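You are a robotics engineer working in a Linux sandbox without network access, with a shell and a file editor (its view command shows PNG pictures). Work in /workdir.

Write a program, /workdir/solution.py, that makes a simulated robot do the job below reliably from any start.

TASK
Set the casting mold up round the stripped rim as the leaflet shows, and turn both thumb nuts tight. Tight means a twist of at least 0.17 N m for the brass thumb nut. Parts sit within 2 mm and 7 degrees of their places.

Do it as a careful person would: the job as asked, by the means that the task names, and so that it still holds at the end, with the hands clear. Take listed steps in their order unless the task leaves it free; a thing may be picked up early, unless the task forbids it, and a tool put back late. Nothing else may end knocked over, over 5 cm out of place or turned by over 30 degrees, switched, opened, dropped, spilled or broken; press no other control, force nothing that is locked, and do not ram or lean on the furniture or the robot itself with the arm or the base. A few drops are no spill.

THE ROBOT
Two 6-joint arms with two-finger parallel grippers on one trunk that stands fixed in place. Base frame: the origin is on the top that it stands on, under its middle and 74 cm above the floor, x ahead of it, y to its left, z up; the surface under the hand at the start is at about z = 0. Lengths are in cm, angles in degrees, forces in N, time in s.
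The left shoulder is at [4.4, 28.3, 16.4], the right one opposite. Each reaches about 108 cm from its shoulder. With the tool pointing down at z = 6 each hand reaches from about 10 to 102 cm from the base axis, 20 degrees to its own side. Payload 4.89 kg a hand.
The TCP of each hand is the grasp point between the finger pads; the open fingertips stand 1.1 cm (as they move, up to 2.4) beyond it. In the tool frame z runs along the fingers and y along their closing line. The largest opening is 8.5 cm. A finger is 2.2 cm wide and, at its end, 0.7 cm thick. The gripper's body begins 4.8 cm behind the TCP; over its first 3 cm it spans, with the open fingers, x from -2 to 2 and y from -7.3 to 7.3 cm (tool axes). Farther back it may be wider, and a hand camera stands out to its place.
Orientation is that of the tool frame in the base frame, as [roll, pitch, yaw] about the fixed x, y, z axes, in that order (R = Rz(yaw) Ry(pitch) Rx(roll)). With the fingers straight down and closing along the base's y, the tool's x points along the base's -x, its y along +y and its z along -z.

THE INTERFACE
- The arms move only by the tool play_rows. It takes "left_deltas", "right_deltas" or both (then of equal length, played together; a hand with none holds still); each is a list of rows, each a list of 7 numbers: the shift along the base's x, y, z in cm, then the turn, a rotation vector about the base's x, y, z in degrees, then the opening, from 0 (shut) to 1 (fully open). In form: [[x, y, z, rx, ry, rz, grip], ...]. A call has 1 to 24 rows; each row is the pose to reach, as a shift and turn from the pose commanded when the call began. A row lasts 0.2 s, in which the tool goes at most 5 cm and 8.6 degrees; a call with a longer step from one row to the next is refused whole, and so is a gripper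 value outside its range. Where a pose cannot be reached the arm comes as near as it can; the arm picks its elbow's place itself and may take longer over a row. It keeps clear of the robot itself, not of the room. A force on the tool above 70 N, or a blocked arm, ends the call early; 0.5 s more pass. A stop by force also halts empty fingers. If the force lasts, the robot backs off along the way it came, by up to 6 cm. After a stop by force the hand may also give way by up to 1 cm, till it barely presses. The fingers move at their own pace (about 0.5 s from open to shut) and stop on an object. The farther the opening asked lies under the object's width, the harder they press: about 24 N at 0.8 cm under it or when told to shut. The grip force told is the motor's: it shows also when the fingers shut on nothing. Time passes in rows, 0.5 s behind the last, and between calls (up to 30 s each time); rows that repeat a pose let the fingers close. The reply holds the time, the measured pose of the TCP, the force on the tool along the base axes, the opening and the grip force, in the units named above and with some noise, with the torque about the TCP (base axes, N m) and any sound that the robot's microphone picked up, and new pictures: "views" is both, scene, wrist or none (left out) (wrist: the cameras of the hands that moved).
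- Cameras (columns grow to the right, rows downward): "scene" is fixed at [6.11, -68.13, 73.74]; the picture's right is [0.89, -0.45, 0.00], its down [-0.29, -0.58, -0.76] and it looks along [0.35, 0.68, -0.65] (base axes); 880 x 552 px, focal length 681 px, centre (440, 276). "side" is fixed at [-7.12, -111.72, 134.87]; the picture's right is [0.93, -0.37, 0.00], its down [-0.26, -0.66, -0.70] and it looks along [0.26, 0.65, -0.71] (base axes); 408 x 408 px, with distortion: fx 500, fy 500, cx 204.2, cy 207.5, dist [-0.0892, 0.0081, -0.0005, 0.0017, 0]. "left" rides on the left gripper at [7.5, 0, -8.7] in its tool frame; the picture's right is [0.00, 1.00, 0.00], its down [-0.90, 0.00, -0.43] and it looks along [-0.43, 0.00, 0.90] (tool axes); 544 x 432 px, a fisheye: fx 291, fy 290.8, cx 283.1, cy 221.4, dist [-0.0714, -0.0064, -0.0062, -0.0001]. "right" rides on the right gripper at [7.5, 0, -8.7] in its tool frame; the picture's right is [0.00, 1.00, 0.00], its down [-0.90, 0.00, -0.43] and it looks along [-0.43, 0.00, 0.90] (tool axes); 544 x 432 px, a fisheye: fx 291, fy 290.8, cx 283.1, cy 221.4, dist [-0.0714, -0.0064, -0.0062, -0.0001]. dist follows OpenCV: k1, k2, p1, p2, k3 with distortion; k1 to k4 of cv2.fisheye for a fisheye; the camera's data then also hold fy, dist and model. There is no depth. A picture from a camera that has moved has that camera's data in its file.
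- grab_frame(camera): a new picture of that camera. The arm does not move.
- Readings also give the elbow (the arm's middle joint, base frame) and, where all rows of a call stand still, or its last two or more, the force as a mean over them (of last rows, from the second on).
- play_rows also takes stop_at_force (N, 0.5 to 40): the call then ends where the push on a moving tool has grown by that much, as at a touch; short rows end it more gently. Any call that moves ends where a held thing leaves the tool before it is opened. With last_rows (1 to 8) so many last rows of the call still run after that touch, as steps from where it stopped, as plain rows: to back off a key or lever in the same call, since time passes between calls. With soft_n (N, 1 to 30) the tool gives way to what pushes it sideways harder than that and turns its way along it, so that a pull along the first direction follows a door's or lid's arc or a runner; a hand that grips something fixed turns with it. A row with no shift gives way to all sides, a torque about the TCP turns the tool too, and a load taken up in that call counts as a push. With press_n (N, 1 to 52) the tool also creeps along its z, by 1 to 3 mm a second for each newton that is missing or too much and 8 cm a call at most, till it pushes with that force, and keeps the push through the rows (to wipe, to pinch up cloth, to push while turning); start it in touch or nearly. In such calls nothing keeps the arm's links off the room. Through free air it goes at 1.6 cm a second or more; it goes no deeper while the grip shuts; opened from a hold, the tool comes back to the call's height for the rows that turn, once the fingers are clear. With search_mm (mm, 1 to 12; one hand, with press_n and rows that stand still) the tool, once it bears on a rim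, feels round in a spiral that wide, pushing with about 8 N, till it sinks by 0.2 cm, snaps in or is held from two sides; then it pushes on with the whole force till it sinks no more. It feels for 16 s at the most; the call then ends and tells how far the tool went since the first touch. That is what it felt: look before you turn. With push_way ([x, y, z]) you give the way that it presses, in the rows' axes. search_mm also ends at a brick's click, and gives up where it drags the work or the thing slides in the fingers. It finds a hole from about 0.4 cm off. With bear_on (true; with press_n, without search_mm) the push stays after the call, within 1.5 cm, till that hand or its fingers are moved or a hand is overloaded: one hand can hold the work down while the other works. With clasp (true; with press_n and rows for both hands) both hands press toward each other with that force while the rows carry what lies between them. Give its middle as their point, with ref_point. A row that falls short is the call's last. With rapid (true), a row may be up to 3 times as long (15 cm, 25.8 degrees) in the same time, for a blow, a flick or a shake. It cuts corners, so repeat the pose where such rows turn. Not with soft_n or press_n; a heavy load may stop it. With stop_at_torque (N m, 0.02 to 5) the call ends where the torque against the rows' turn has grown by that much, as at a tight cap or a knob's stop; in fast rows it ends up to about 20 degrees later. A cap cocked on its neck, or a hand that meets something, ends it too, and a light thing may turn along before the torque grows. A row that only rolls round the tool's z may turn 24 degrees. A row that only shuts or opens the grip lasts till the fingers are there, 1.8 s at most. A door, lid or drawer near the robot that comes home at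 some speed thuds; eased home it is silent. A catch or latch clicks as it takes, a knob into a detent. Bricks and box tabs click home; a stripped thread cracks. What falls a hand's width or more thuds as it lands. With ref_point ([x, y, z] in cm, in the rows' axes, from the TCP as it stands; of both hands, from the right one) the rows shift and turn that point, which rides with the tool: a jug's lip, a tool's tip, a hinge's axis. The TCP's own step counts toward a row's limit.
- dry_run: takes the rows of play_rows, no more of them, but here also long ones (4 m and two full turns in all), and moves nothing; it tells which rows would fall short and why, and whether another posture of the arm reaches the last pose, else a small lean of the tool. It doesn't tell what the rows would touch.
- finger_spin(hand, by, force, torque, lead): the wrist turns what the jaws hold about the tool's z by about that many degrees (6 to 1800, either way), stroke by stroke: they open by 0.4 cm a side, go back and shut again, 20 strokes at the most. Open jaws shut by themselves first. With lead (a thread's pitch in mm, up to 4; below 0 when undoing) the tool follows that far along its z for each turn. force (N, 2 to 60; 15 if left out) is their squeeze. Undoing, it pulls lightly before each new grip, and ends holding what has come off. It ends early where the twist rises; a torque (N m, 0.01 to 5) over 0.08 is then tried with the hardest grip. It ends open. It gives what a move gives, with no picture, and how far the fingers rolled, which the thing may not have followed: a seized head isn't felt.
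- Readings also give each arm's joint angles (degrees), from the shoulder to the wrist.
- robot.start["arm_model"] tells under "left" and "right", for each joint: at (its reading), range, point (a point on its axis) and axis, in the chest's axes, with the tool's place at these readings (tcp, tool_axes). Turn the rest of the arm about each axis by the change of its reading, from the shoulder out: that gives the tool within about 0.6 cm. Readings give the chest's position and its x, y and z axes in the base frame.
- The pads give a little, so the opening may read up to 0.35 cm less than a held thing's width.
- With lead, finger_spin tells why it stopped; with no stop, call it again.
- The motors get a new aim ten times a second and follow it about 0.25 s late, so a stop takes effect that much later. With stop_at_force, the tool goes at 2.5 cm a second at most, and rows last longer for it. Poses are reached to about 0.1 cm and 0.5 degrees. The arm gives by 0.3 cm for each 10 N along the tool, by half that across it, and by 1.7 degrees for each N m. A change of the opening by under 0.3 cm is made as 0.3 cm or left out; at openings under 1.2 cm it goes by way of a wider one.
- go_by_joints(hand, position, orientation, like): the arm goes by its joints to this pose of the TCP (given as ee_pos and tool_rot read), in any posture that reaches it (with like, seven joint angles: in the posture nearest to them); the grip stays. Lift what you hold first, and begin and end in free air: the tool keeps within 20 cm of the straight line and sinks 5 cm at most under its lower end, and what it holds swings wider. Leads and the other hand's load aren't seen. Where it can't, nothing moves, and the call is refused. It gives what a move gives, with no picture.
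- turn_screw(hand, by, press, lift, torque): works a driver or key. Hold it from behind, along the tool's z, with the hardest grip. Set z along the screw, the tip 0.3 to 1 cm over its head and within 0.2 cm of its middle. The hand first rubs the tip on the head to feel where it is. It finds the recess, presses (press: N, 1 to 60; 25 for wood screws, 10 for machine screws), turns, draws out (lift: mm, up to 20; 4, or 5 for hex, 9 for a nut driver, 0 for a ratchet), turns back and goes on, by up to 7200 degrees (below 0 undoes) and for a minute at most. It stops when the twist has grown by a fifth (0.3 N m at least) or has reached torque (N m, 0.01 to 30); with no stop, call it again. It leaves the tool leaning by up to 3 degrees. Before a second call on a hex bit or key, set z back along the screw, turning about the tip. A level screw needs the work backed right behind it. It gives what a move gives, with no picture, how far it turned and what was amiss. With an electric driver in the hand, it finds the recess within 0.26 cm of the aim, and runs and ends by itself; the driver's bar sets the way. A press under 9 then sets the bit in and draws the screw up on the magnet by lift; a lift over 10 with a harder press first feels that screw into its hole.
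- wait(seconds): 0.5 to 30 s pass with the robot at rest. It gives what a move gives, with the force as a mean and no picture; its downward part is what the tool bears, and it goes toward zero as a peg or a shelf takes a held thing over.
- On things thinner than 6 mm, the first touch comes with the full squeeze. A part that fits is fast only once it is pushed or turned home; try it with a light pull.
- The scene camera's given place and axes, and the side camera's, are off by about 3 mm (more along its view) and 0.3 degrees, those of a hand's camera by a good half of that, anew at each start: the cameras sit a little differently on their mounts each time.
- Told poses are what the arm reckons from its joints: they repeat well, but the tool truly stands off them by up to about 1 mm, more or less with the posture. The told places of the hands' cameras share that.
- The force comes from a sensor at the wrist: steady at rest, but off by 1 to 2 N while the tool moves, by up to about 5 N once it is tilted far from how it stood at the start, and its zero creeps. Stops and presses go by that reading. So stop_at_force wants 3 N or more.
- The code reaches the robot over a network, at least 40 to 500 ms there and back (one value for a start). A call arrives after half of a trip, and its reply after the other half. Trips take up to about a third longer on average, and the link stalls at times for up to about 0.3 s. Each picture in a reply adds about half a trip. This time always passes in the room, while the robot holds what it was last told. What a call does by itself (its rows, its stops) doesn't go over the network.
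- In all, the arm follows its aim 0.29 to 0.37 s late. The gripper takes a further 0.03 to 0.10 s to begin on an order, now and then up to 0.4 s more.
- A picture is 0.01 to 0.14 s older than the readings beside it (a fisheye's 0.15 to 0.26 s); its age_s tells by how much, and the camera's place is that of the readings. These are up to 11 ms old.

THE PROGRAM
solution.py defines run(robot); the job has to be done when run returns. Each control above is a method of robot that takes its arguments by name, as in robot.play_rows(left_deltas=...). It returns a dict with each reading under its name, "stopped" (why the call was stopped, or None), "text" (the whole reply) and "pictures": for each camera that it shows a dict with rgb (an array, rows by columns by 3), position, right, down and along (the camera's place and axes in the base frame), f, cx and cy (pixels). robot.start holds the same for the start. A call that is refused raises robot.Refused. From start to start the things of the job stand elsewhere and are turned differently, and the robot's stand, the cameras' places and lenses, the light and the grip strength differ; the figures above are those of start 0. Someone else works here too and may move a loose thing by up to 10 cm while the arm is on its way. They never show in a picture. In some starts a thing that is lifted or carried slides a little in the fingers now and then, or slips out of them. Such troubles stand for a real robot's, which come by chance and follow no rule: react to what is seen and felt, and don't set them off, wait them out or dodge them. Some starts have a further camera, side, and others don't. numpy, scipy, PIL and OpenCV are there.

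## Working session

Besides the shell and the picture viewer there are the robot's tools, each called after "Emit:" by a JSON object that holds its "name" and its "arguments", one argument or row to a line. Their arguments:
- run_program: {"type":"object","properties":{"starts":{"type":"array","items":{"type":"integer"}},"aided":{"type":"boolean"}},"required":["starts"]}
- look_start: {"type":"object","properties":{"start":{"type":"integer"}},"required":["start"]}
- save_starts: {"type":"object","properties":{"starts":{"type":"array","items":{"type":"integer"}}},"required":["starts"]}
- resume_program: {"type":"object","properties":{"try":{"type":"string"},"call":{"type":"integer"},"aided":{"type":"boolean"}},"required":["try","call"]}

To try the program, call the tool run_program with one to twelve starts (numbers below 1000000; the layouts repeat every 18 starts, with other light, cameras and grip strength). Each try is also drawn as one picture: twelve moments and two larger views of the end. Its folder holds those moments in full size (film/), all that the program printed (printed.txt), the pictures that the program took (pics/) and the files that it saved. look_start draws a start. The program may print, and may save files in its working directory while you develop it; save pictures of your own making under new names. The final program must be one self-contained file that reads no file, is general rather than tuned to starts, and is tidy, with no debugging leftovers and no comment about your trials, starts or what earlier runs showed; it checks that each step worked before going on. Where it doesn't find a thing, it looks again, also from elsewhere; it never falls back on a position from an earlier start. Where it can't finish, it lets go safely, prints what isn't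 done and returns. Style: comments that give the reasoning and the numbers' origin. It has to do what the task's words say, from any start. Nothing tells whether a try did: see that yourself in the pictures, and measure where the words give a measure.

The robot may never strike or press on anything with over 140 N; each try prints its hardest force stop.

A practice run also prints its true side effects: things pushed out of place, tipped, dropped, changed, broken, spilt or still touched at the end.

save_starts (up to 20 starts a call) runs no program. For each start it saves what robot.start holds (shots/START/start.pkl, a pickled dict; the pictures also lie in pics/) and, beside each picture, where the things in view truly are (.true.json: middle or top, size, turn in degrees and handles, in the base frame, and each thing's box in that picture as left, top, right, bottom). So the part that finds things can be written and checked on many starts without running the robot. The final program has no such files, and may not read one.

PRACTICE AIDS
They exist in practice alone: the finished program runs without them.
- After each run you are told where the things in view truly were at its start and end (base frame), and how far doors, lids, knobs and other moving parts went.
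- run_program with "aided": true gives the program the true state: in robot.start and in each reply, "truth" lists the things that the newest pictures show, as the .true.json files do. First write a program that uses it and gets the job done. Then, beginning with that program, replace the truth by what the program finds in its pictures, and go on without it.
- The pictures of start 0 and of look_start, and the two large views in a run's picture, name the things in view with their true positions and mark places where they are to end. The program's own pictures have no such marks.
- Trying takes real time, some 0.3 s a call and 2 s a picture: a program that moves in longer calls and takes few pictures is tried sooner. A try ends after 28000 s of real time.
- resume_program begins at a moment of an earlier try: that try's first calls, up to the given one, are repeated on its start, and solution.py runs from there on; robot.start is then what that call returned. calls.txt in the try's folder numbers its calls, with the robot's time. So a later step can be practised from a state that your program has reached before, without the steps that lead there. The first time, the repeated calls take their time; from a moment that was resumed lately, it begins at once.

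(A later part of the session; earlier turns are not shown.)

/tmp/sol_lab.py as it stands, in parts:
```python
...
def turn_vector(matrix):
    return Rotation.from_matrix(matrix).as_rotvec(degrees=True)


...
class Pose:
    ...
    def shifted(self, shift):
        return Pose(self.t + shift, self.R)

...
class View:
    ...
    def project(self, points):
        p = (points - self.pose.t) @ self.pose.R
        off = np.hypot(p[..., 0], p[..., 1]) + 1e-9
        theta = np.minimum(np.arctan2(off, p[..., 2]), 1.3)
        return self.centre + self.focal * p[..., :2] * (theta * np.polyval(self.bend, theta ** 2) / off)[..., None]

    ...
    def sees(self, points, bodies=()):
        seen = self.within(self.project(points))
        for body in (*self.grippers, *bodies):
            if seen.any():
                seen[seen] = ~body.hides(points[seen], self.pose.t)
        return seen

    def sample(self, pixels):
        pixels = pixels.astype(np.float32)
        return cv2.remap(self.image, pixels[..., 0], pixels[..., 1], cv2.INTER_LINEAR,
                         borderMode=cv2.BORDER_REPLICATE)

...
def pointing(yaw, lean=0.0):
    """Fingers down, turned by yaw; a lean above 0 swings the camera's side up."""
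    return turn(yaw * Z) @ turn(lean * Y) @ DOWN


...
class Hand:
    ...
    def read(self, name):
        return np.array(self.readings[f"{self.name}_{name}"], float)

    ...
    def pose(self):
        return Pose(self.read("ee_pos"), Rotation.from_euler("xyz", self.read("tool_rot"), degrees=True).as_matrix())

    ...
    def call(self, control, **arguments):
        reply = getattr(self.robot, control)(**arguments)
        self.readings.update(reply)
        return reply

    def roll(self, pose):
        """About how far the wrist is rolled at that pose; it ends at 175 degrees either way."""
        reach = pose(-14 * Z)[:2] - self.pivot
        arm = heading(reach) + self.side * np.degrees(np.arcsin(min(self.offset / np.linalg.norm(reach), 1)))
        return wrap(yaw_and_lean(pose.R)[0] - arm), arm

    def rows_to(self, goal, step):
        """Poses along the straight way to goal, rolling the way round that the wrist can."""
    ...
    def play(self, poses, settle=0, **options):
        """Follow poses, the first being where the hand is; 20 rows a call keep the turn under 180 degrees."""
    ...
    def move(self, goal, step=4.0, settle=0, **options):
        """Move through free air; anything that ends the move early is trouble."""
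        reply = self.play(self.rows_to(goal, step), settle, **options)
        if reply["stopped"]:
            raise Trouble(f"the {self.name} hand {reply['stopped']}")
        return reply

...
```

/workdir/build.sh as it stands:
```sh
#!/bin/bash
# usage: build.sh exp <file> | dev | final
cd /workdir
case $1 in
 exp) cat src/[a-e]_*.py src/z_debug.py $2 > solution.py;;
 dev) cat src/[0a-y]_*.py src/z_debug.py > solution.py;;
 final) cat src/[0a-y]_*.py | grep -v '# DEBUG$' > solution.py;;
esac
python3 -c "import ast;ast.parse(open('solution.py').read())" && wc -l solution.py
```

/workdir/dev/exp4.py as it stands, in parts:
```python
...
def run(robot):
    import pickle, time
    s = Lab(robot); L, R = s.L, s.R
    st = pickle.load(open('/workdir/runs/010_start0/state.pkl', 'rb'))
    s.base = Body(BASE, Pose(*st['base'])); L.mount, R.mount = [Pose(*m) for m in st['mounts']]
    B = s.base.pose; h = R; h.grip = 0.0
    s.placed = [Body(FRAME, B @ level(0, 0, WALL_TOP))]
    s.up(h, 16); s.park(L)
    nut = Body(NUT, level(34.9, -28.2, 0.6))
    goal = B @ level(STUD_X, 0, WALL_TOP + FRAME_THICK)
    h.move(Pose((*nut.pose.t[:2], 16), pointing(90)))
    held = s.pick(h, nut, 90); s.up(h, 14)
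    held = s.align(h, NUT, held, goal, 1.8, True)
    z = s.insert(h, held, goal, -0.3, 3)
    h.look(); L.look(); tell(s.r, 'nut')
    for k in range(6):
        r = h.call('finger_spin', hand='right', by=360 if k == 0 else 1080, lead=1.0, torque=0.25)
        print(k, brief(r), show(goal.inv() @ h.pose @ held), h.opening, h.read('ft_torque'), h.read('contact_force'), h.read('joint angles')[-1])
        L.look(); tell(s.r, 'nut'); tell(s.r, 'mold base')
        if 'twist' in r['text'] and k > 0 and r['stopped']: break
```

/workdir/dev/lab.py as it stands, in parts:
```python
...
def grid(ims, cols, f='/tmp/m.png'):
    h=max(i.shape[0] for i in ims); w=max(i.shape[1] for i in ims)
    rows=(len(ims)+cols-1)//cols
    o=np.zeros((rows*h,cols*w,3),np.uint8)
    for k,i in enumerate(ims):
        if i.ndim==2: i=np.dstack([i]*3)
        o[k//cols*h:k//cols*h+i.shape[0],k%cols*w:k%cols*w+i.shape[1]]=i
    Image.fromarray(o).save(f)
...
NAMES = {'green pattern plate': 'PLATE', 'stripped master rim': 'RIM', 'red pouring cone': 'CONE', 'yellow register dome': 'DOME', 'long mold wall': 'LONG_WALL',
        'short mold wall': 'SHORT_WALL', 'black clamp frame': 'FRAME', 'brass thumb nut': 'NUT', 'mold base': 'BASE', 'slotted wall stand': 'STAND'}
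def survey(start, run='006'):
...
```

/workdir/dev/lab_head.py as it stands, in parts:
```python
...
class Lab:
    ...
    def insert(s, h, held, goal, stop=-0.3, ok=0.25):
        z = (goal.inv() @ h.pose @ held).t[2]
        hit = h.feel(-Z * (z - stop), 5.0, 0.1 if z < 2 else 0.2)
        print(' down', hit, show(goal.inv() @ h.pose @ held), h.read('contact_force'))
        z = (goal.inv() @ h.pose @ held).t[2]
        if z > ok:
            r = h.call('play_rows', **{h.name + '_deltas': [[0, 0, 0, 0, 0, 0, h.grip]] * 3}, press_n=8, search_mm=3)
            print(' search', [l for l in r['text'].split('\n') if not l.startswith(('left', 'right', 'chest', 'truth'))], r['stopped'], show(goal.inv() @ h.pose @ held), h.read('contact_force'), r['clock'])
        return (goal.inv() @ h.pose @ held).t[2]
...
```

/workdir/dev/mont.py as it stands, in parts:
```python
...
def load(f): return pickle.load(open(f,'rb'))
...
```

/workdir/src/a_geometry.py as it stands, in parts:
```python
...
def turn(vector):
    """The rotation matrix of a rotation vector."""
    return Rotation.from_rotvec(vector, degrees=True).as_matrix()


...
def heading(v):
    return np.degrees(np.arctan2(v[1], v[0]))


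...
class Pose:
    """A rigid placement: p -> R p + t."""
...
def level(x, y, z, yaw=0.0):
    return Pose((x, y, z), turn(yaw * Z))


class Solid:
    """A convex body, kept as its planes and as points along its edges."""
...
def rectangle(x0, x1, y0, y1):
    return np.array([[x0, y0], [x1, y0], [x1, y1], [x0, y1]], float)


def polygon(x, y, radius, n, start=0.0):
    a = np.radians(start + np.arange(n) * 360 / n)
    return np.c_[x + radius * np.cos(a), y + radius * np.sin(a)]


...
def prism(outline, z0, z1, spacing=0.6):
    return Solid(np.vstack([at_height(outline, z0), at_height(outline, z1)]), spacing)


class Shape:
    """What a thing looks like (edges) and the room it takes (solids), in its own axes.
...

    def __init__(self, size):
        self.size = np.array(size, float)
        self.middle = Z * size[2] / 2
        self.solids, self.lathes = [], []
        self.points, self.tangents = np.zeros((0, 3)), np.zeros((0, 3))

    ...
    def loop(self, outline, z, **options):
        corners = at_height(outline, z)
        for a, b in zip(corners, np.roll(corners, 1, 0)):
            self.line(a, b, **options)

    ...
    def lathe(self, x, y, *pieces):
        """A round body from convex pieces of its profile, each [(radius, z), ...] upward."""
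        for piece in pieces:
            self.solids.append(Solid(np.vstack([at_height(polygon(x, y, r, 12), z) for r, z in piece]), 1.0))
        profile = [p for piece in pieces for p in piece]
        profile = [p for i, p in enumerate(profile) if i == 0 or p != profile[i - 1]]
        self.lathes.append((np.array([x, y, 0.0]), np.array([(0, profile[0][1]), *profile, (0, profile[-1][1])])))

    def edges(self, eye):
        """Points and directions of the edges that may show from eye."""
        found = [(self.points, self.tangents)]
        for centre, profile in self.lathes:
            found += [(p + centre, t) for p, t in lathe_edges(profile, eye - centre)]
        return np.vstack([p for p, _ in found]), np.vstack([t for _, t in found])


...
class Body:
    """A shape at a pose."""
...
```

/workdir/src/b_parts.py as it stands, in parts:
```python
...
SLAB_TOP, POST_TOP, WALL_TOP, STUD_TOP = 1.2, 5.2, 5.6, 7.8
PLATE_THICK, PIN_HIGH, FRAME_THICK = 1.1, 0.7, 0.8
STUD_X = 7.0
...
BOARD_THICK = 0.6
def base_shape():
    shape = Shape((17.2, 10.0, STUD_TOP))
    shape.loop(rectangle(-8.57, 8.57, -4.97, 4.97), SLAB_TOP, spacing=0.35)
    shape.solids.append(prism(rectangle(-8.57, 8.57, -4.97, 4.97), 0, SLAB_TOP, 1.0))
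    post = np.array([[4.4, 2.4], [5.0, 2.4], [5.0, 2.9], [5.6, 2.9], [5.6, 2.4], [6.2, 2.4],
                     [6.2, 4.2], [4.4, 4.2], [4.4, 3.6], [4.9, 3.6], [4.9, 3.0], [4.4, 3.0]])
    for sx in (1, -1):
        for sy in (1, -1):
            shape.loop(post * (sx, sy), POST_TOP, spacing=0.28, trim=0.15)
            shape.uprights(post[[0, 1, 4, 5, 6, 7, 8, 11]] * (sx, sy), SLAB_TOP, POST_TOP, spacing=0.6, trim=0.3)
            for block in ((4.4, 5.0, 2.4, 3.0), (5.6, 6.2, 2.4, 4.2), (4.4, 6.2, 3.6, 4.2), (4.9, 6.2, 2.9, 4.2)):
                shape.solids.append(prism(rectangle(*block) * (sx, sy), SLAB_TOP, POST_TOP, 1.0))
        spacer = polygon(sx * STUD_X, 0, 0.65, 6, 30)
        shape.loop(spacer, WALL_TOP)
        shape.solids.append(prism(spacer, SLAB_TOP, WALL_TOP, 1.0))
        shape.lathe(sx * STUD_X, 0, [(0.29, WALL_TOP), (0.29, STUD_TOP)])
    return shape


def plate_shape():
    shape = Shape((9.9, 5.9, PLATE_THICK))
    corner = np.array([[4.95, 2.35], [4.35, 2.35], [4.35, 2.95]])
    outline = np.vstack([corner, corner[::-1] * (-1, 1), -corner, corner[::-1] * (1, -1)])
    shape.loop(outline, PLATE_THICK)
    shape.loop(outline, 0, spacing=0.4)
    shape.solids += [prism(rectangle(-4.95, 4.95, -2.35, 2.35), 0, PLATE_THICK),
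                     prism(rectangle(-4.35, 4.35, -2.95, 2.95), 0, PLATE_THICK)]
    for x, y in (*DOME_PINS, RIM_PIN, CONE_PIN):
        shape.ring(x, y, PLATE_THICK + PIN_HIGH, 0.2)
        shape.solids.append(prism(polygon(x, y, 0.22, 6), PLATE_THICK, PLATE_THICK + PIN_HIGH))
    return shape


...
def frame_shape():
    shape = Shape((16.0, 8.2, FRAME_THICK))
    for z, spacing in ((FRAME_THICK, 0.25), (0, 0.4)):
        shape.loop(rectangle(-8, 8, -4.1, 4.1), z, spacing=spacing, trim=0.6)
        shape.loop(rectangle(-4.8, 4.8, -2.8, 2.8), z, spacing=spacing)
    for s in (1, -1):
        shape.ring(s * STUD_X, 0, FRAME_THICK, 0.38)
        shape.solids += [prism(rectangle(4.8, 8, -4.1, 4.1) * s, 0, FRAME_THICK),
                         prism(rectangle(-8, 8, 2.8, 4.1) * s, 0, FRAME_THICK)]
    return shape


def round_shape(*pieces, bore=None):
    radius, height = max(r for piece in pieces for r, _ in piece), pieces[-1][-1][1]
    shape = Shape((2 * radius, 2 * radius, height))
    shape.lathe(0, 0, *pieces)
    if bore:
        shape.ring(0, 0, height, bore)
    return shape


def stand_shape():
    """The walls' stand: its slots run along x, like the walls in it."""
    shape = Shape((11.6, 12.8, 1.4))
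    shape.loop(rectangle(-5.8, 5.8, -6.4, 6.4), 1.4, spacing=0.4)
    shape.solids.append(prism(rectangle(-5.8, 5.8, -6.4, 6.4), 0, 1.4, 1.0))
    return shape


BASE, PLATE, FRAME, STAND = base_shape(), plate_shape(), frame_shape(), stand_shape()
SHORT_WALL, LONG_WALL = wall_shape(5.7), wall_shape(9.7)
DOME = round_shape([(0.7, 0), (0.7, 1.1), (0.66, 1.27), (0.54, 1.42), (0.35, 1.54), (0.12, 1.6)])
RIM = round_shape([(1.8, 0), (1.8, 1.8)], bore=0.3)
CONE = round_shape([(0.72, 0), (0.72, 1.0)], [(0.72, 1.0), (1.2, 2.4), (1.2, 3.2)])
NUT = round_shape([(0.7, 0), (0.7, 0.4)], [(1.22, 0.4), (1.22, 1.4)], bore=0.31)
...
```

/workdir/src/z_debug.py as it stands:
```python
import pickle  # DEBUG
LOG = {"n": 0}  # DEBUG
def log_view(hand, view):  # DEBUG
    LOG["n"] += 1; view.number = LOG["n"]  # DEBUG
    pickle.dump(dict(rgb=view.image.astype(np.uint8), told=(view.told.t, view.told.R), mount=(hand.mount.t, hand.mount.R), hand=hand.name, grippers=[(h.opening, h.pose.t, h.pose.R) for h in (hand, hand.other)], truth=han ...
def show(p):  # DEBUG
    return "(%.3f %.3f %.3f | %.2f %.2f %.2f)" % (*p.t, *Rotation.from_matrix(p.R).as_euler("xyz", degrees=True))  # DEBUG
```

```bash
cd /workdir; python3 - <<'E'
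s=open('src/a_geometry.py').read()
s=s.replace('''    def __init__(self, size):
        self.size = np.array(size, float)
''','''    def __init__(self, size):
        self.size = np.array(size, float)
        self.face, self.face_height = [], size[2]     # its outline from above, then those of its windows
''')
open('src/a_geometry.py','w').write(s)
s=open('src/b_parts.py').read()
s=s.replace("PLATE_THICK, PIN_HIGH, FRAME_THICK = 1.1, 0.7, 0.8","PLATE_THICK, PIN_HIGH, FRAME_THICK = 1.2, 0.6, 0.8")
s=s.replace('''    shape.loop(rectangle(-8.57, 8.57, -4.97, 4.97), SLAB_TOP, spacing=0.35)
    shape.solids.append(prism(rectangle(-8.57, 8.57, -4.97, 4.97), 0, SLAB_TOP, 1.0))
''','''    slab = rectangle(-8.57, 8.57, -4.97, 4.97)
    shape.face, shape.face_height = [slab], SLAB_TOP
    shape.loop(slab, SLAB_TOP, spacing=0.35)
    shape.solids.append(prism(slab, 0, SLAB_TOP, 1.0))
''')
s=s.replace('''    shape.loop(outline, PLATE_THICK)
''','''    shape.face = [outline]
    shape.loop(outline, PLATE_THICK)
''')
s=s.replace('''    for z, spacing in ((FRAME_THICK, 0.25), (0, 0.4)):
        shape.loop(rectangle(-8, 8, -4.1, 4.1), z, spacing=spacing, trim=0.6)
        shape.loop(rectangle(-4.8, 4.8, -2.8, 2.8), z, spacing=spacing)
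''','''    outline, window = shape.face = rectangle(-8, 8, -4.1, 4.1), rectangle(-4.8, 4.8, -2.8, 2.8)
    for z, spacing in ((FRAME_THICK, 0.25), (0, 0.4)):
        shape.loop(outline, z, spacing=spacing, trim=0.6)
        shape.loop(window, z, spacing=spacing)
''')
s=s.replace('''    shape.lathe(0, 0, *pieces)
''','''    shape.face = [polygon(0, 0, radius, 24)]
    shape.lathe(0, 0, *pieces)
''')
s=s.replace('''    shape.loop(rectangle(-5.8, 5.8, -6.4, 6.4), 1.4, spacing=0.4)
    shape.solids.append(prism(rectangle(-5.8, 5.8, -6.4, 6.4), 0, 1.4, 1.0))
''','''    outline = rectangle(-5.8, 5.8, -6.4, 6.4)
    shape.face = [outline]
    shape.loop(outline, 1.4, spacing=0.4)
    shape.solids.append(prism(outline, 0, 1.4, 1.0))
''')
s=s.replace('''BASE, PLATE, FRAME, STAND =''','''def leaflet_shape():
    """The leaflet leans back along x. From above, only the strip along its foot shows true."""
    shape = Shape((27, 42, 27))
    shape.face, shape.face_height = [rectangle(0, 3, -21, 21)], 0
    shape.solids.append(Solid([(x, y, z) for x, z in ((0, 0), (13.7, 27), (27, 0)) for y in (-21, 21)], 2.0))
    return shape


LEAFLET = leaflet_shape()
BASE, PLATE, FRAME, STAND =''')
open('src/b_parts.py','w').write(s)
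E
cat > src/d_finding.py <<'E'
# ---------------------------------------------------------------------------
# Finding: several pictures are merged into a view from above, and searched
# for each thing's colour within its outline
# ---------------------------------------------------------------------------

def colours(rgb):
    """Brightness, blue over red, and green over both. As logarithms, the last two hardly mind shade."""
    r, g, b = np.moveaxis(np.log(rgb + 8), -1, 0)
    return np.stack([(r + g + b) / 3, b - r, g - (r + b) / 2], -1)


# The lowest and the highest colour of each thing, from deep shade to glare.
YELLOW = (3.6, -2.6, 0.17), (5.6, -0.4, 1.2)
WHITE = (4.7, -0.15, -0.04), (5.6, 0.15, 0.05)
BLUE = (3.0, 0.3, -0.06), (5.4, 1.4, 0.12)
COLOURS = {
    BASE: WHITE, LEAFLET: WHITE, DOME: YELLOW, NUT: YELLOW,
    PLATE: ((3.2, -0.4, 0.22), (5.5, 0.2, 0.8)),
    CONE: ((3.0, -2.4, -1.0), (5.5, -0.25, -0.13)),
    RIM: ((4.2, -0.55, 0.02), (5.6, -0.05, 0.14)),
    FRAME: ((3.0, -0.15, -0.04), (4.7, 0.2, 0.05)),
    STAND: ((3.4, -0.9, -0.02), (5.1, -0.25, 0.12)),
}
COLOUR_NOISE = np.array([0.2, 0.08, 0.04])


def likeness(colour, limits):
    beyond = np.maximum(np.maximum(limits[0] - colour, colour - limits[1]), 0) / COLOUR_NOISE
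    return np.exp(-0.5 * (beyond ** 2).sum(-1)).astype(np.float32)


class TopView:
    """An area at one height, as the median of the pictures: what is higher or lower, and glare, fade out."""

    def __init__(self, views, area, height, cell):
        self.cell, self.height = cell, height
        self.grid = np.stack(np.meshgrid(np.arange(*area[:2], cell), np.arange(*area[2:], cell), [height]), -1)[:, :, 0]
        sparse = self.grid[::4, ::4]
        layers = []
        for view in views:
            seen = ndimage.binary_erosion(view.sees(sparse.reshape(-1, 3)).reshape(sparse.shape[:2]), border_value=1)
            seen = np.kron(seen, np.ones((4, 4), bool))[:len(self.grid), :self.grid.shape[1]]
            layers.append(np.where(seen[..., None], colours(view.sample(view.project(self.grid))), np.inf))
        layers = np.sort(layers, 0)
        count = np.isfinite(layers).sum(0, keepdims=True)
        median = sum(np.take_along_axis(layers, k, 0)[0] for k in ((count - 1) // 2, count // 2)) / 2
        self.seen = count[0, ..., 0] > 0
        self.colour = median[tuple(ndimage.distance_transform_edt(~self.seen, return_indices=True)[1])]
        # Edges as vectors of the doubled angle, so that it doesn't matter which side is the lighter.
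        scaled = self.colour / COLOUR_NOISE
        gy, gx = (ndimage.gaussian_filter(scaled, (1.2, 1.2, 0), order=o) for o in ((1, 0, 0), (0, 1, 0)))
        power = (gx ** 2 + gy ** 2).sum(-1) + 0.25 ** 2
        self.edges = [(e.sum(-1) / power * self.seen).astype(np.float32) for e in (gx ** 2 - gy ** 2, 2 * gx * gy)]

    def merit(self, shape, yaw, colour):
        """At every place, how well the shape's outline, turned by yaw, lies on edges and holds its colour."""
        outlines = [turn(yaw * Z)[:2, :2] @ outline.T / self.cell for outline in shape.face]
        half = int(np.abs(outlines[0]).max()) + 2
        inside, *edges = np.zeros((3, 2 * half + 1, 2 * half + 1), np.float32)
        cv2.fillPoly(inside, [(16 * (o.T + half)).astype(np.int32) for o in outlines], 1.0, shift=4)
        for outline in outlines:
            for a, b in zip(outline.T, np.roll(outline.T, 1, 0)):
                columns, rows = np.rint(np.linspace(a, b, int(np.linalg.norm(b - a)) + 2) + half).astype(int).T
                across = 2 * np.radians(heading(b - a) + 90)
                edges[0][rows, columns], edges[1][rows, columns] = np.cos(across), np.sin(across)
        total = lambda image, kernel: cv2.filter2D(image, -1, kernel, borderType=cv2.BORDER_CONSTANT)
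        return (np.maximum(sum(map(total, self.edges, edges)) / np.hypot(*edges).sum(), 0)
                * total(colour, inside / inside.sum()))

    def matches(self, shape, yaws):
        """The likeliest places of a shape, the best first, as (merit, pose)."""
        colour = likeness(self.colour, COLOURS[shape]) * self.seen
        merits = np.array([self.merit(shape, yaw, colour) for yaw in yaws])
        merit = merits.max(0)
        peaks = (merit == ndimage.maximum_filter(merit, int(min(shape.size[:2]) / self.cell) | 1)) & (merit > 0.05)
        return [(merit[i, j], level(*self.grid[i, j, :2], self.height - shape.face_height, yaws[merits[:, i, j].argmax()]))
                for i, j in sorted(zip(*peaks.nonzero()), key=lambda at: -merit[at])]

    def board(self):
        """The blue board that the kit lies on, as far as it is in view."""
        blue = ndimage.binary_opening(likeness(self.colour, BLUE) * self.seen > 0.5, iterations=3)
        labels = ndimage.label(blue)[0]
        points = self.grid[labels == np.bincount(labels.ravel(), blue.ravel()).argmax()][:, :2]
        shape = Shape((0, 0, BOARD_THICK))
        shape.solids.append(prism(cv2.boxPoints(cv2.minAreaRect(points.astype(np.float32))), -1, BOARD_THICK, 0.5))
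        return Body(shape, Pose())


E
cat > /tmp/a.py <<'E'
import sys,time; sys.path.insert(0,'/workdir/dev')
from lab import *
run=sys.argv[1] if len(sys.argv)>1 else '006'
for s in map(int,sys.argv[2:]) if len(sys.argv)>2 else range(12):
    vs,tr=survey(s,run); t0=time.time()
    tops={h:TopView(vs,(7,57,-48,44),h,0.2) for h in (0.6,1.7,3.2)}
    b=tops[0.6].board().shape.solids[0].points[:4].round(1)
    line='%d board x%.1f/%.1f y%.1f/%.1f'%(s,*np.sort(b[:,0])[:2],b[:,1].min(),b[:,1].max())
    m=tops[0.6].matches(LEAFLET,np.arange(-20,21,2)); line+=' leaf %.2f %s %.0f'%(m[0][0],m[0][1].t[:2].round(1),heading(m[0][1].R[:,0]))
    for k,h in (('BASE',1.7),('STAND',1.7),('PLATE',1.7),('FRAME',1.7),('RIM',1.7),('NUT',1.7),('DOME',1.7),('CONE',3.2)):
        sh=getattr(S,k); m=tops[h].matches(sh,[0] if k in('RIM','NUT','DOME','CONE') else np.arange(0,180,4))
        T=[np.array(t['centre'][:2]) for t in tr if NAMES.get(t['name'])==k]
        d=[min(np.linalg.norm(p.t[:2]-c) for c in T) for _,p in m]
        good=[(a,e) for (a,p),e in zip(m,d) if e<1.2][:len(T)]; bad=[(a,p) for (a,p),e in zip(m,d) if e>=1.2 and p.t[0]<51]
        line+='\n   ' if k in('BASE','RIM') else ''
        line+=' %s %s/%s'%(k,','.join('%.2f(%.1f)'%g for g in good),'%.2f'%bad[0][0] if bad else '-')
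        if len(good)<len(T) or (bad and bad[0][0]>0.6*good[-1][0]): line+='!!%s'%(bad[0][1].t[:2].round(0) if bad else '')
    print(line,'%.1fs'%(time.time()-t0))
E
python3 /tmp/a.py
```

```text
0 board x17.2/17.2 y-40.0/31.8 leaf 0.47 [51.2 -4.2] 0
    BASE 0.85(0.4)/0.40 STAND 0.65(0.3)/0.29 PLATE 0.70(0.4)/- FRAME 0.61(0.6)/0.21
    RIM 0.88(0.2)/0.39 NUT 0.85(0.3),0.84(0.3)/0.30 DOME 0.70(0.2),0.52(0.3)/0.82!![ 25. -27.] CONE 0.63(0.3)/- 3.8s
1 board x17.8/17.8 y-39.6/31.8 leaf 0.49 [51.6 -4. ] 0
    BASE 0.88(0.1)/0.40 STAND 0.77(0.1)/0.22 PLATE 0.73(0.2)/- FRAME 0.82(0.3)/0.17
    RIM 0.79(0.2)/0.48!![26. 18.] NUT 0.87(0.0),0.86(0.2)/0.40 DOME 0.86(0.0),0.68(0.1)/0.68!![ 30. -12.] CONE 0.77(0.2)/- 3.6s
2 board x17.6/17.6 y-40.2/31.8 leaf 0.46 [51.4 -3.6] 0
    BASE 0.86(0.1)/0.40 STAND 0.68(0.1)/0.23 PLATE 0.74(0.2)/- FRAME 0.66(0.2)/0.15
    RIM 0.78(0.3)/0.46 NUT 0.53(0.1),0.45(0.1)/0.29!![ 26. -30.] DOME 0.71(0.1),0.51(1.1)/0.57!![28. -5.] CONE 0.90(0.1)/- 3.7s
3 board x17.4/17.4 y-45.2/26.8 leaf 0.52 [51.6 -9.6] 0
    BASE 0.86(0.2)/0.41 STAND 0.68(0.1)/0.24 PLATE 0.71(0.1)/- FRAME 0.65(0.2)/0.19
    RIM 0.45(0.5)/0.43!![40. 28.] NUT 0.70(0.3),0.66(0.1)/0.31 DOME 0.83(0.3),0.38(0.6)/0.74!![ 21. -10.] CONE 0.77(0.2)/- 4.0s
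4 board x17.6/17.6 y-40.0/31.6 leaf 0.50 [51.4 -4. ] 0
    BASE 0.88(0.2)/0.38 STAND 0.71(0.3)/0.22 PLATE 0.73(0.3)/- FRAME 0.73(0.4)/0.18
    RIM 0.79(0.4)/0.45 NUT 0.90(0.2),0.90(0.4)/0.40 DOME 0.74(0.5),0.52(0.3)/0.81!![34.  9.] CONE 0.82(0.4)/- 3.9s
5 board x17.6/17.6 y-39.8/31.4 leaf 0.47 [51.4 -4.2] 0
    BASE 0.87(0.1)/0.38 STAND 0.81(0.3)/0.31 PLATE 0.71(0.4)/- FRAME 0.81(0.4)/0.20
    RIM 0.91(0.1)/0.46 NUT 0.88(0.1),0.85(0.1)/0.51 DOME 0.82(0.1),0.82(0.2)/0.91!![ 30. -22.] CONE /0.75!![16. 21.] 4.1s
6 board x17.8/17.8 y-39.8/31.6 leaf 0.50 [51.4 -4.2] 0
    BASE 0.86(0.1)/0.38 STAND 0.76(0.3)/0.22 PLATE 0.72(0.6)/- FRAME 0.66(0.1)/0.17
    RIM 0.81(0.0)/0.51!![ 10. -41.] NUT 0.89(0.1),0.59(0.2)/0.34 DOME 0.83(0.3),0.82(0.2)/0.83!![ 43. -28.] CONE 0.70(0.0)/- 4.0s
7 board x17.6/17.6 y-40.2/31.6 leaf 0.48 [51.6 -4.2] 0
    BASE 0.87(0.2)/0.35 STAND 0.75(0.1)/0.25 PLATE 0.74(0.3)/- FRAME 0.77(0.2)/0.18
    RIM 0.82(0.3)/0.44 NUT 0.87(0.3),0.80(0.3)/0.37 DOME 0.79(0.1),0.60(0.1)/0.79!![19. -7.] CONE 0.78(0.5)/- 4.2s
8 board x17.6/17.6 y-40.0/31.8 leaf 0.47 [51.6 -3.6] 0
    BASE 0.87(0.2)/0.38 STAND 0.80(0.1)/0.30 PLATE 0.74(0.2)/- FRAME 0.80(0.2)/0.17
    RIM 0.85(0.4)/0.45 NUT 0.88(0.0),0.88(0.1)/0.34 DOME 0.81(0.2),0.80(0.2)/0.85!![ 34. -15.] CONE 0.85(0.3)/- 4.1s
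9 board x17.8/17.8 y-45.0/26.8 leaf 0.52 [51.6 -9.4] 0
    BASE 0.87(0.1)/0.46 STAND 0.74(0.1)/0.24 PLATE 0.75(0.1)/- FRAME 0.71(0.3)/0.14
    RIM 0.85(0.2)/0.46 NUT 0.86(0.1),0.83(0.1)/0.40 DOME 0.73(0.1),0.56(0.2)/0.76!![ 27. -34.] CONE 0.84(0.1)/- 3.5s
10 board x17.6/17.6 y-39.8/31.8 leaf 0.48 [51.4 -3.8] 0
    BASE 0.87(0.1)/0.40 STAND 0.75(0.1)/0.25 PLATE 0.74(0.3)/- FRAME 0.77(0.4)/0.21
    RIM 0.83(0.2)/0.50 NUT 0.90(0.0),0.90(0.1)/0.33 DOME 0.86(0.1),0.82(0.0)/0.79!![ 22. -13.] CONE 0.79(0.3)/- 3.9s
11 board x17.4/17.4 y-40.2/31.4 leaf 0.48 [51.4 -4. ] 0
    BASE 0.87(0.4)/0.37 STAND 0.70(0.4)/0.28 PLATE 0.72(0.6)/- FRAME 0.68(0.4)/0.19
    RIM 0.86(0.4)/0.57!![26. 18.] NUT 0.93(0.4),0.88(0.3)/0.42 DOME 0.78(0.3),0.73(0.4)/0.77!![19.  8.] CONE 0.82(0.2)/- 4.1s
```

```bash
cd /workdir; cat > dev/exp5.py <<'E'
def run(robot):
    import time
    r = dict(robot.start); L, R = Hand(robot, 'left', r), Hand(robot, 'right', r); L.other, R.other = R, L
    for h in (L, R): h.move(h.pose.shifted((-3, 0, 4)))
    L.move(Pose((30, 52, 32), pointing(0))); R.move(Pose((35, -15, 20), pointing(0)))
    print(L.read('joint angles'), L.read('elbow'), R.read('joint angles'), r["right joints allow a turn about the tool's z of"])
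    def dry(h, goal):
        o = h.pose
        return robot.dry_run(**{h.name + '_deltas': [[*map(float, p.t - o.t), *map(float, turn_vector(p.R @ o.R.T)), 1.0] for p in (Pose((*goal.t[:2], 20), goal.R), goal)]})
    a = dry(R, Pose((22.9, -33.3, 3), pointing(90))); print({k: v for k, v in a.items() if not k.startswith(('left', 'right', 'chest'))})
    a = dry(R, Pose((32.9, -23.3, 3), pointing(90))); print({k: v for k, v in a.items() if not k.startswith(('left', 'right', 'chest'))})
    good = a['text']; seen = {}
    t0 = time.time()
    for x in (45, 35, 28, 23, 18, 14, 11):
        line = ''
        for y in (30, 20, 10, 0, -10, -17, -23, -28, -33, -40):
            for yaw in (90, -90, 0):
                t = dry(R, Pose((x, y, 2.8), pointing(yaw)))['text']
                ok = 'short' not in t.replace('no row would fall short', '') or t == good
                line += '.' if ok else 'X'
                if not ok: seen[(x, y, yaw)] = t
            line += ' '
        print(x, line)
    print(time.time() - t0, R.call('wait', seconds=0.5)['clock'])
    for k in list(seen)[::max(1, len(seen) // 5)]: print(k, seen[k][:330])
E
./build.sh exp dev/exp5.py
```

```text
730 solution.py
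```

Emit:
{"name": "run_program", "arguments": {
  "starts": [0],
  "aided": true
}}

```text
start 0: the program ran to its end; ended at 39 s after 217 calls; force stops 0; side effects: none; picture: runs/012_start0/film.png
truly, at the start (base frame, cm): green pattern plate middle [44.3, 14.5, 1.5], turned -90.0 degrees; stripped master rim middle [21.8, -15.7, 1.5], turned -12.0 degrees; red pouring cone middle [16.3, 14.7, 1.6], turned 160.0 degrees; yellow register dome middle [26.2, -14.3, 1.4], turned -117.0 degrees; yellow register dome middle [16.6, -9.9, 0.8], turned 77.0 degrees; long mold wall middle [32.0, 22.5, 3.2], turned -90.0 degrees; short mold wall middle [25.2, 22.5, 3.2], turned -90.0 degrees; long mold wall middle [35.4, 22.5, 3.2], turned -90.0 degrees; short mold wall middle [28.6, 22.5, 3.2], turned -90.0 degrees; black clamp frame middle [42.8, -27.0, 1.0], turned -90.0 degrees; brass thumb nut middle [24.8, -26.2, 1.3], turned 124.0 degrees; brass thumb nut middle [34.9, -28.2, 1.3], turned -136.0 degrees; casting mold leaflet middle [60.9, -4.0, 13.9], turned -90.0 degrees; slotted wall stand middle [30.3, 22.5, 1.3], turned -90.0 degrees; shipping label middle [25.5, -48.0, 7.5], turned -90.0 degrees; mold base middle [38.3, -4.0, 4.4], turned -90.0 degrees
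truly, at the end (base frame, cm): green pattern plate middle [44.3, 14.5, 1.5], turned -90.0 degrees; stripped master rim middle [21.8, -15.7, 1.5], turned -12.0 degrees; red pouring cone middle [16.3, 14.7, 1.6], turned 160.0 degrees; yellow register dome middle [26.2, -14.3, 1.4], turned -117.0 degrees; yellow register dome middle [16.6, -9.9, 0.8], turned 77.0 degrees; long mold wall middle [32.0, 22.5, 3.2], turned -90.0 degrees; short mold wall middle [25.2, 22.5, 3.2], turned -90.0 degrees; long mold wall middle [35.4, 22.5, 3.2], turned -90.0 degrees; short mold wall middle [28.6, 22.5, 3.2], turned -90.0 degrees; black clamp frame middle [42.8, -27.0, 1.0], turned -90.0 degrees; brass thumb nut middle [24.8, -26.2, 1.3], turned 124.0 degrees; brass thumb nut middle [34.9, -28.2, 1.3], turned -136.0 degrees; mold base middle [38.3, -4.0, 4.4], turned -90.0 degrees; blue project board middle [44.8, -4.0, 0.3], turned -90.0 degrees; teal club t-shirt middle [30.5, 49.1, 4.1], its own corners (two of the hem, then the upper outer ends) [[16.9, 53.5, 0.2], [30.5, 50.9, 0.1], [21.9, 41.4, 0.3], [23.5, 57.0, 0.1]], the middle of its top edge [44.4, 48.2, 0.9], 13% lying open; casting mold leaflet middle [60.9, -4.0, 13.9], turned -90.0 degrees
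{'name': 'brass thumb nut', 'centre': [34.9, -28.2, 1.3], 'size': [2.5, 2.5, 1.4], 'yaw': -136.0, 'tilt': 0, 'foot_top_z': [0.6, 2.0]}, {'name': 'mold base', 'centre': [38.3, -4.0, 4.4], 'size': [17.2, 10.0, 7.6], 'yaw': -90.0, 'tilt': 0, 'foot_top_z': [0.6, 8.2]}, {'name': 'blue project board', 'centre': [44.8, -4.0, 0.3], 'size': [72.0, 54.0, 0.6], 'yaw': -90.0, 'tilt': 0, 'foot_top_z': [0.0, 0.6]}, {'name': 'teal club t-shirt', 'centre': [30.5, 49.1, 4.1], 'corners': [[16.5, 53.3, 1.2], [29.0, 37.8, 2.9], [44.5, 49.0, 0.2], [31.0, 61.0, 0.7]], 'top_z': 14.1, 'own_corners': [[16.9, 53.5, 0.2], [30.5, 50.9, 0.1], [21.9, 41.4, 0.3], [23.5, 57.0, 0.1]], 'lies_open': 0.13, 'neck': [44.4, 48.2, 0.9]}, {'name': 'casting mold leaflet', 'centre': [60.9, -4.0, 13.9], 'size': [42.0, 19.3, 26.5], 'yaw': -90.0, 'tilt': 0, 'foot_top_z': [0.6, 27.1]}], 'pictures': {}}
45 ... ... ... ... ... ... ... ... ... ... 
35 ... ... ... ... ... ... ... ... ... ... 
28 XXX ... ... ... ... ... ... ... XXX XXX 
23 XXX XXX ... ... ... ... ... XXX XXX XXX 
18 XXX XXX ... ... ... ... XXX XXX XXX XXX 
14 XXX XXX XXX ... ... ... XXX XXX XXX XXX 
11 XXX XXX XXX ... ... ... XXX XXX XXX XXX 
80.75681018829346 38.6
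(28, 30, 90) right hand would fall short: row 1, 2 (row 1: the arm would meet the other arm; short by 5.4 cm and 11.0 degrees; no clear posture reaches the last pose from here; it does with the tool turned by [0.0, 30.0, 0.0] degrees about the base axes)
(23, -28, -90) right hand would fall short: row 2 (row 2: the arm would meet the robot's body; short by 3.0 cm and 0.0 degrees; no clear posture reaches the last pose from here; it does with the tool turned by [0.0, 15.0, 0.0] degrees about the base axes)
(18, -23, 0) right hand would fall short: row 2 (row 2: the arm would meet the robot's body; short by 4.2 cm and 0.0 degrees; no clear posture reaches the last pose from here; it does with the tool turned by [-15.0, 0.0, 0.0] degrees about the base axes)
(14, 10, 90) right hand would fall short: row 1, 2 (row 1: the arm would meet the other arm; short by 3.1 cm and 9.0 degrees; another posture of the arm reaches the last pose)
(11, 30, -90) right hand would fall short: row 1, 2 (row 1: the arm would meet the other arm; short by 19.0 cm and 34.0 degrees; no clear posture reaches the last pose from here)
(11, -33, 0) right hand would fall short: row 1, 2 (row 1: the arm would meet the robot's body; short by 6.2 cm and 0.0 degrees; no clear posture reaches the last pose from here)
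```

```bash
cd /workdir; ls shots/1/pics; python3 - <<'E'
from PIL import Image
import glob
a=[Image.open(f).convert('RGB') for f in ['start0/pics/000_side.png']+sorted(glob.glob('shots/*/pics/*side*.png'))[1:3]]
o=Image.new('RGB',(408*3,408+300))
for i,x in enumerate(a): o.paste(x,(408*i,0))
import pickle,numpy as np
for i,(s,n) in enumerate(((5,'s0_left'),(5,'s2_right'),(3,'s2_right'))):
    o.paste(Image.fromarray(pickle.load(open('runs/006_start%d/%s.pkl'%(s,n),'rb'))['rgb']).resize((378,300)),(408*i,408))
o.save('/tmp/m.png')
E
python3 - <<'E'
import pickle
d=pickle.load(open('/workdir/shots/0/start.pkl','rb'))
import numpy as np
for k in ('left',):
    m=d['arm_model'][k]
    for kk,v in m.items(): print(kk,np.round(v,1).tolist())
for s in range(18):
    d=pickle.load(open('/workdir/shots/%d/start.pkl'%s,'rb')); print(s,d['left_ee_pos'],d['right_ee_pos'],np.round(d['arm_model']['left']['point'][0],1),d['chest position'])
E
```

```text
000_left.json
000_left.png
000_left.true.json
000_right.json
000_right.png
000_right.true.json
000_scene.json
000_scene.png
000_scene.true.json
000_side.json
000_side.png
000_side.true.json
at [6.6, -3.0, 0.0, 97.0, 94.0, 89.9, 6.6]
range [[-170.0, 170.0], [-95.0, 112.0], [0.0, 0.0], [2.0, 164.0], [-66.0, 273.0], [-170.0, 170.0], [-175.0, 175.0]]
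point [[6.0, 42.0, 0.0], [4.4, 28.3, 0.0], [4.4, 28.3, 0.0], [3.8, 41.6, 42.4], [42.6, 37.1, 39.6], [41.1, 24.5, 39.6], [51.0, 23.3, 29.6]]
axis [[0.0, 0.0, -1.0], [0.1, 1.0, 0.0], [0.0, 0.0, 0.0], [0.1, 1.0, 0.0], [-0.1, -1.0, 0.0], [1.0, -0.1, -0.0], [0.0, 0.0, 1.0]]Traceback (most recent call last):
  File "<stdin>", line 6, in <module>
    return _wrapfunc(a, 'round', decimals=decimals, out=out)
    return _wrapit(obj, method, *args, **kwds)
    result = getattr(arr, method)(*args, **kwds)
numpy._core._exceptions._UFuncOutputCastingError: Cannot cast ufunc 'multiply' output from dtype('float64') to dtype('bool') with casting rule 'same_kind'
```

View /tmp/m.png

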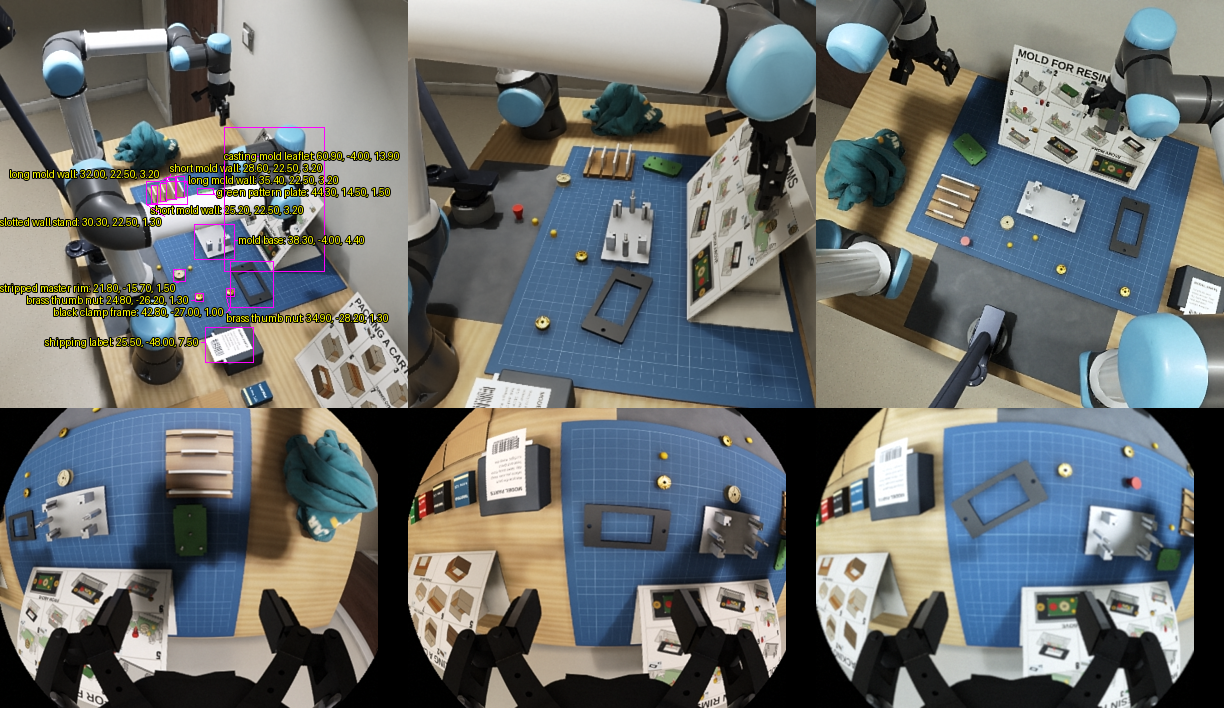

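```bash
cd /workdir; cat > dev/exp5.py <<'E'
def brief(r):
    return [l for l in r['text'].split('\n') if not l.startswith(('left', 'right_', 'right j', 'chest', 'truth'))]
def run(robot):
    r = dict(robot.start); L, R = Hand(robot, 'left', r), Hand(robot, 'right', r); L.other, R.other = R, L
    for h in (L, R): h.move(h.pose.shifted((-3, 0, 4)))
    def dry(h, goal):
        o = h.pose
        return robot.dry_run(**{h.name + '_deltas': [[*map(float, p.t - o.t), *map(float, turn_vector(p.R @ o.R.T)), 1.0] for p in (Pose((*goal.t[:2], 14), goal.R), goal)]})
    first = True
    for park in ((35, 55), (28, 72), (10, 80), (-8, 76)):
        L.move(Pose((*park, 34), pointing(heading(np.array(park) - (6, 42)))))
        if first: R.move(Pose((35, 0, 20), pointing(0))); print(repr(dry(R, Pose((35, 0, 5), pointing(0)))['text'])); first = False
        line = ''
        for x, y in ((11, 10), (14, 10), (11, 17), (14, 17), (16, 22), (12, 24), (19, 27), (23, 20), (23, 30), (23, 38), (28, 35)):
            line += ' %d,%d:' % (x, y)
            for yaw in (90, -90, 0, 170):
                line += 'X' if 'would fall short:' in dry(R, Pose((x, y, 2.8), pointing(yaw)))['text'] else '.'
        print(park, L.read('joint angles')[0], L.read('elbow'), line)
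    R.move(Pose((23, -33, 20), pointing(90)))
    a = R.play(R.rows_to(Pose((20, -33, 8), pointing(90)), 4)); print(brief(a), a['stopped'], R.pose.t)
    a = R.call('play_rows', right_deltas=[[0, 2 * k, 2 * k, 0, 0, 0, 1] for k in range(1, 7)]); print(brief(a), R.pose.t)
    aim = R.pose
    rng = np.random.default_rng(1)
    for k in range(14):
        g = Pose((38, -4, 14) + rng.uniform(-1, 1, 3) * (4 if k % 2 else 0.2), pointing(90))
        n = int(np.linalg.norm(g.t - aim.t) / 4) + 1
        rows = [[*map(float, (g.t - aim.t) * min(i, n) / n), 0, 0, 0, 1] for i in range(1, n + 3)]
        R.call('play_rows', right_deltas=rows); aim = g
        print((R.pose.t - aim.t).round(2), end=' ')
E
./build.sh exp dev/exp5.py
```

```text
734 solution.py
```

Emit:
{"name": "run_program", "arguments": {
  "starts": [0],
  "aided": true
}}

```text
start 0: the program ran to its end; ended at 68 s after 201 calls; force stops 0; side effects: none; picture: runs/013_start0/film.png
truly, at the start (base frame, cm): green pattern plate middle [44.3, 14.5, 1.5], turned -90.0 degrees; stripped master rim middle [21.8, -15.7, 1.5], turned -12.0 degrees; red pouring cone middle [16.3, 14.7, 1.6], turned 160.0 degrees; yellow register dome middle [26.2, -14.3, 1.4], turned -117.0 degrees; yellow register dome middle [16.6, -9.9, 0.8], turned 77.0 degrees; long mold wall middle [32.0, 22.5, 3.2], turned -90.0 degrees; short mold wall middle [25.2, 22.5, 3.2], turned -90.0 degrees; long mold wall middle [35.4, 22.5, 3.2], turned -90.0 degrees; short mold wall middle [28.6, 22.5, 3.2], turned -90.0 degrees; black clamp frame middle [42.8, -27.0, 1.0], turned -90.0 degrees; brass thumb nut middle [24.8, -26.2, 1.3], turned 124.0 degrees; brass thumb nut middle [34.9, -28.2, 1.3], turned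 -136.0 degrees; casting mold leaflet middle [60.9, -4.0, 13.9], turned -90.0 degrees; slotted wall stand middle [30.3, 22.5, 1.3], turned -90.0 degrees; shipping label middle [25.5, -48.0, 7.5], turned -90.0 degrees; mold base middle [38.3, -4.0, 4.4], turned -90.0 degrees
truly, at the end (base frame, cm): green pattern plate middle [44.3, 14.5, 1.5], turned -90.0 degrees; stripped master rim middle [21.8, -15.7, 1.5], turned -12.0 degrees; red pouring cone middle [16.3, 14.7, 1.6], turned 160.0 degrees; yellow register dome middle [26.2, -14.3, 1.4], turned -117.0 degrees; yellow register dome middle [16.6, -9.9, 0.8], turned 77.0 degrees; long mold wall middle [32.0, 22.5, 3.2], turned -90.0 degrees; short mold wall middle [25.2, 22.5, 3.2], turned -90.0 degrees; long mold wall middle [35.4, 22.5, 3.2], turned -90.0 degrees; short mold wall middle [28.6, 22.5, 3.2], turned -90.0 degrees; black clamp frame middle [42.8, -27.0, 1.0], turned -90.0 degrees; brass thumb nut middle [24.8, -26.2, 1.3], turned 124.0 degrees; brass thumb nut middle [34.9, -28.2, 1.3], turned -136.0 degrees; mold base middle [38.3, -4.0, 4.4], turned -90.0 degrees; blue project board middle [44.8, -4.0, 0.3], turned -90.0 degrees; casting mold leaflet middle [60.9, -4.0, 13.9], turned -90.0 degrees; slotted wall stand middle [30.3, 22.5, 1.3], turned -90.0 degrees
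truly, parts that move: brown carton left top flap turns from 90 (shut) to 0 (open) degrees: 0 at the start, 0 to 0 on the way, 0 at the end
'every row is in reach'
(35, 55) -49.1 [-6.69 26.18 53.81]  11,10:.... 14,10:.... 11,17:XXXX 14,17:.XXX 16,22:XXXX 12,24:XXXX 19,27:XXXX 23,20:.XX. 23,30:XXXX 23,38:XXXX 28,35:XXXX
(28, 72) -74.9 [ 3.   28.09 56.4 ]  11,10:.... 14,10:.... 11,17:.... 14,17:.... 16,22:XXXX 12,24:XXXX 19,27:XXXX 23,20:.X.. 23,30:XXXX 23,38:XXXX 28,35:XXXX
(10, 80) -104.5 [ 9.99 29.2  56.7 ]  11,10:.... 14,10:.... 11,17:.... 14,17:.... 16,22:.... 12,24:.... 19,27:.X.. 23,20:.... 23,30:XXXX 23,38:XXXX 28,35:XXXX
(-8, 76) -133.8 [16.91 31.59 56.2 ]  11,10:.... 14,10:.... 11,17:.... 14,17:.... 16,22:.... 12,24:.... 19,27:.... 23,20:.... 23,30:.... 23,38:XXXX 28,35:....
['clock: 42.9', "right hand out of reach, approached as far as the arm can: row 1 (row 1: the arm would meet the robot's body; short by 3.0 cm and 0.0 degrees)"] None [ 22.99 -33.07  19.9 ]
['clock: 44.9'] [ 22.98 -20.99  31.87]
[-0.04 -0.06 -0.01] [-0.01 -0.02  0.05] [-0.02 -0.03  0.01] [ 0.02 -0.05 -0.01] [ 0.01 -0.02 -0.03] [-0.04  0.02  0.04] [-0.02 -0.07  0.02] [-0.05 -0.03  0.02] [-0.04 -0.02  0.  ] [-0.03 -0.06  0.06] [-0.03  0.    0.02] [ 0.03 -0.03  0.03] [-0.04  0.02  0.05] [-0.03 -0.05  0.02]
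```

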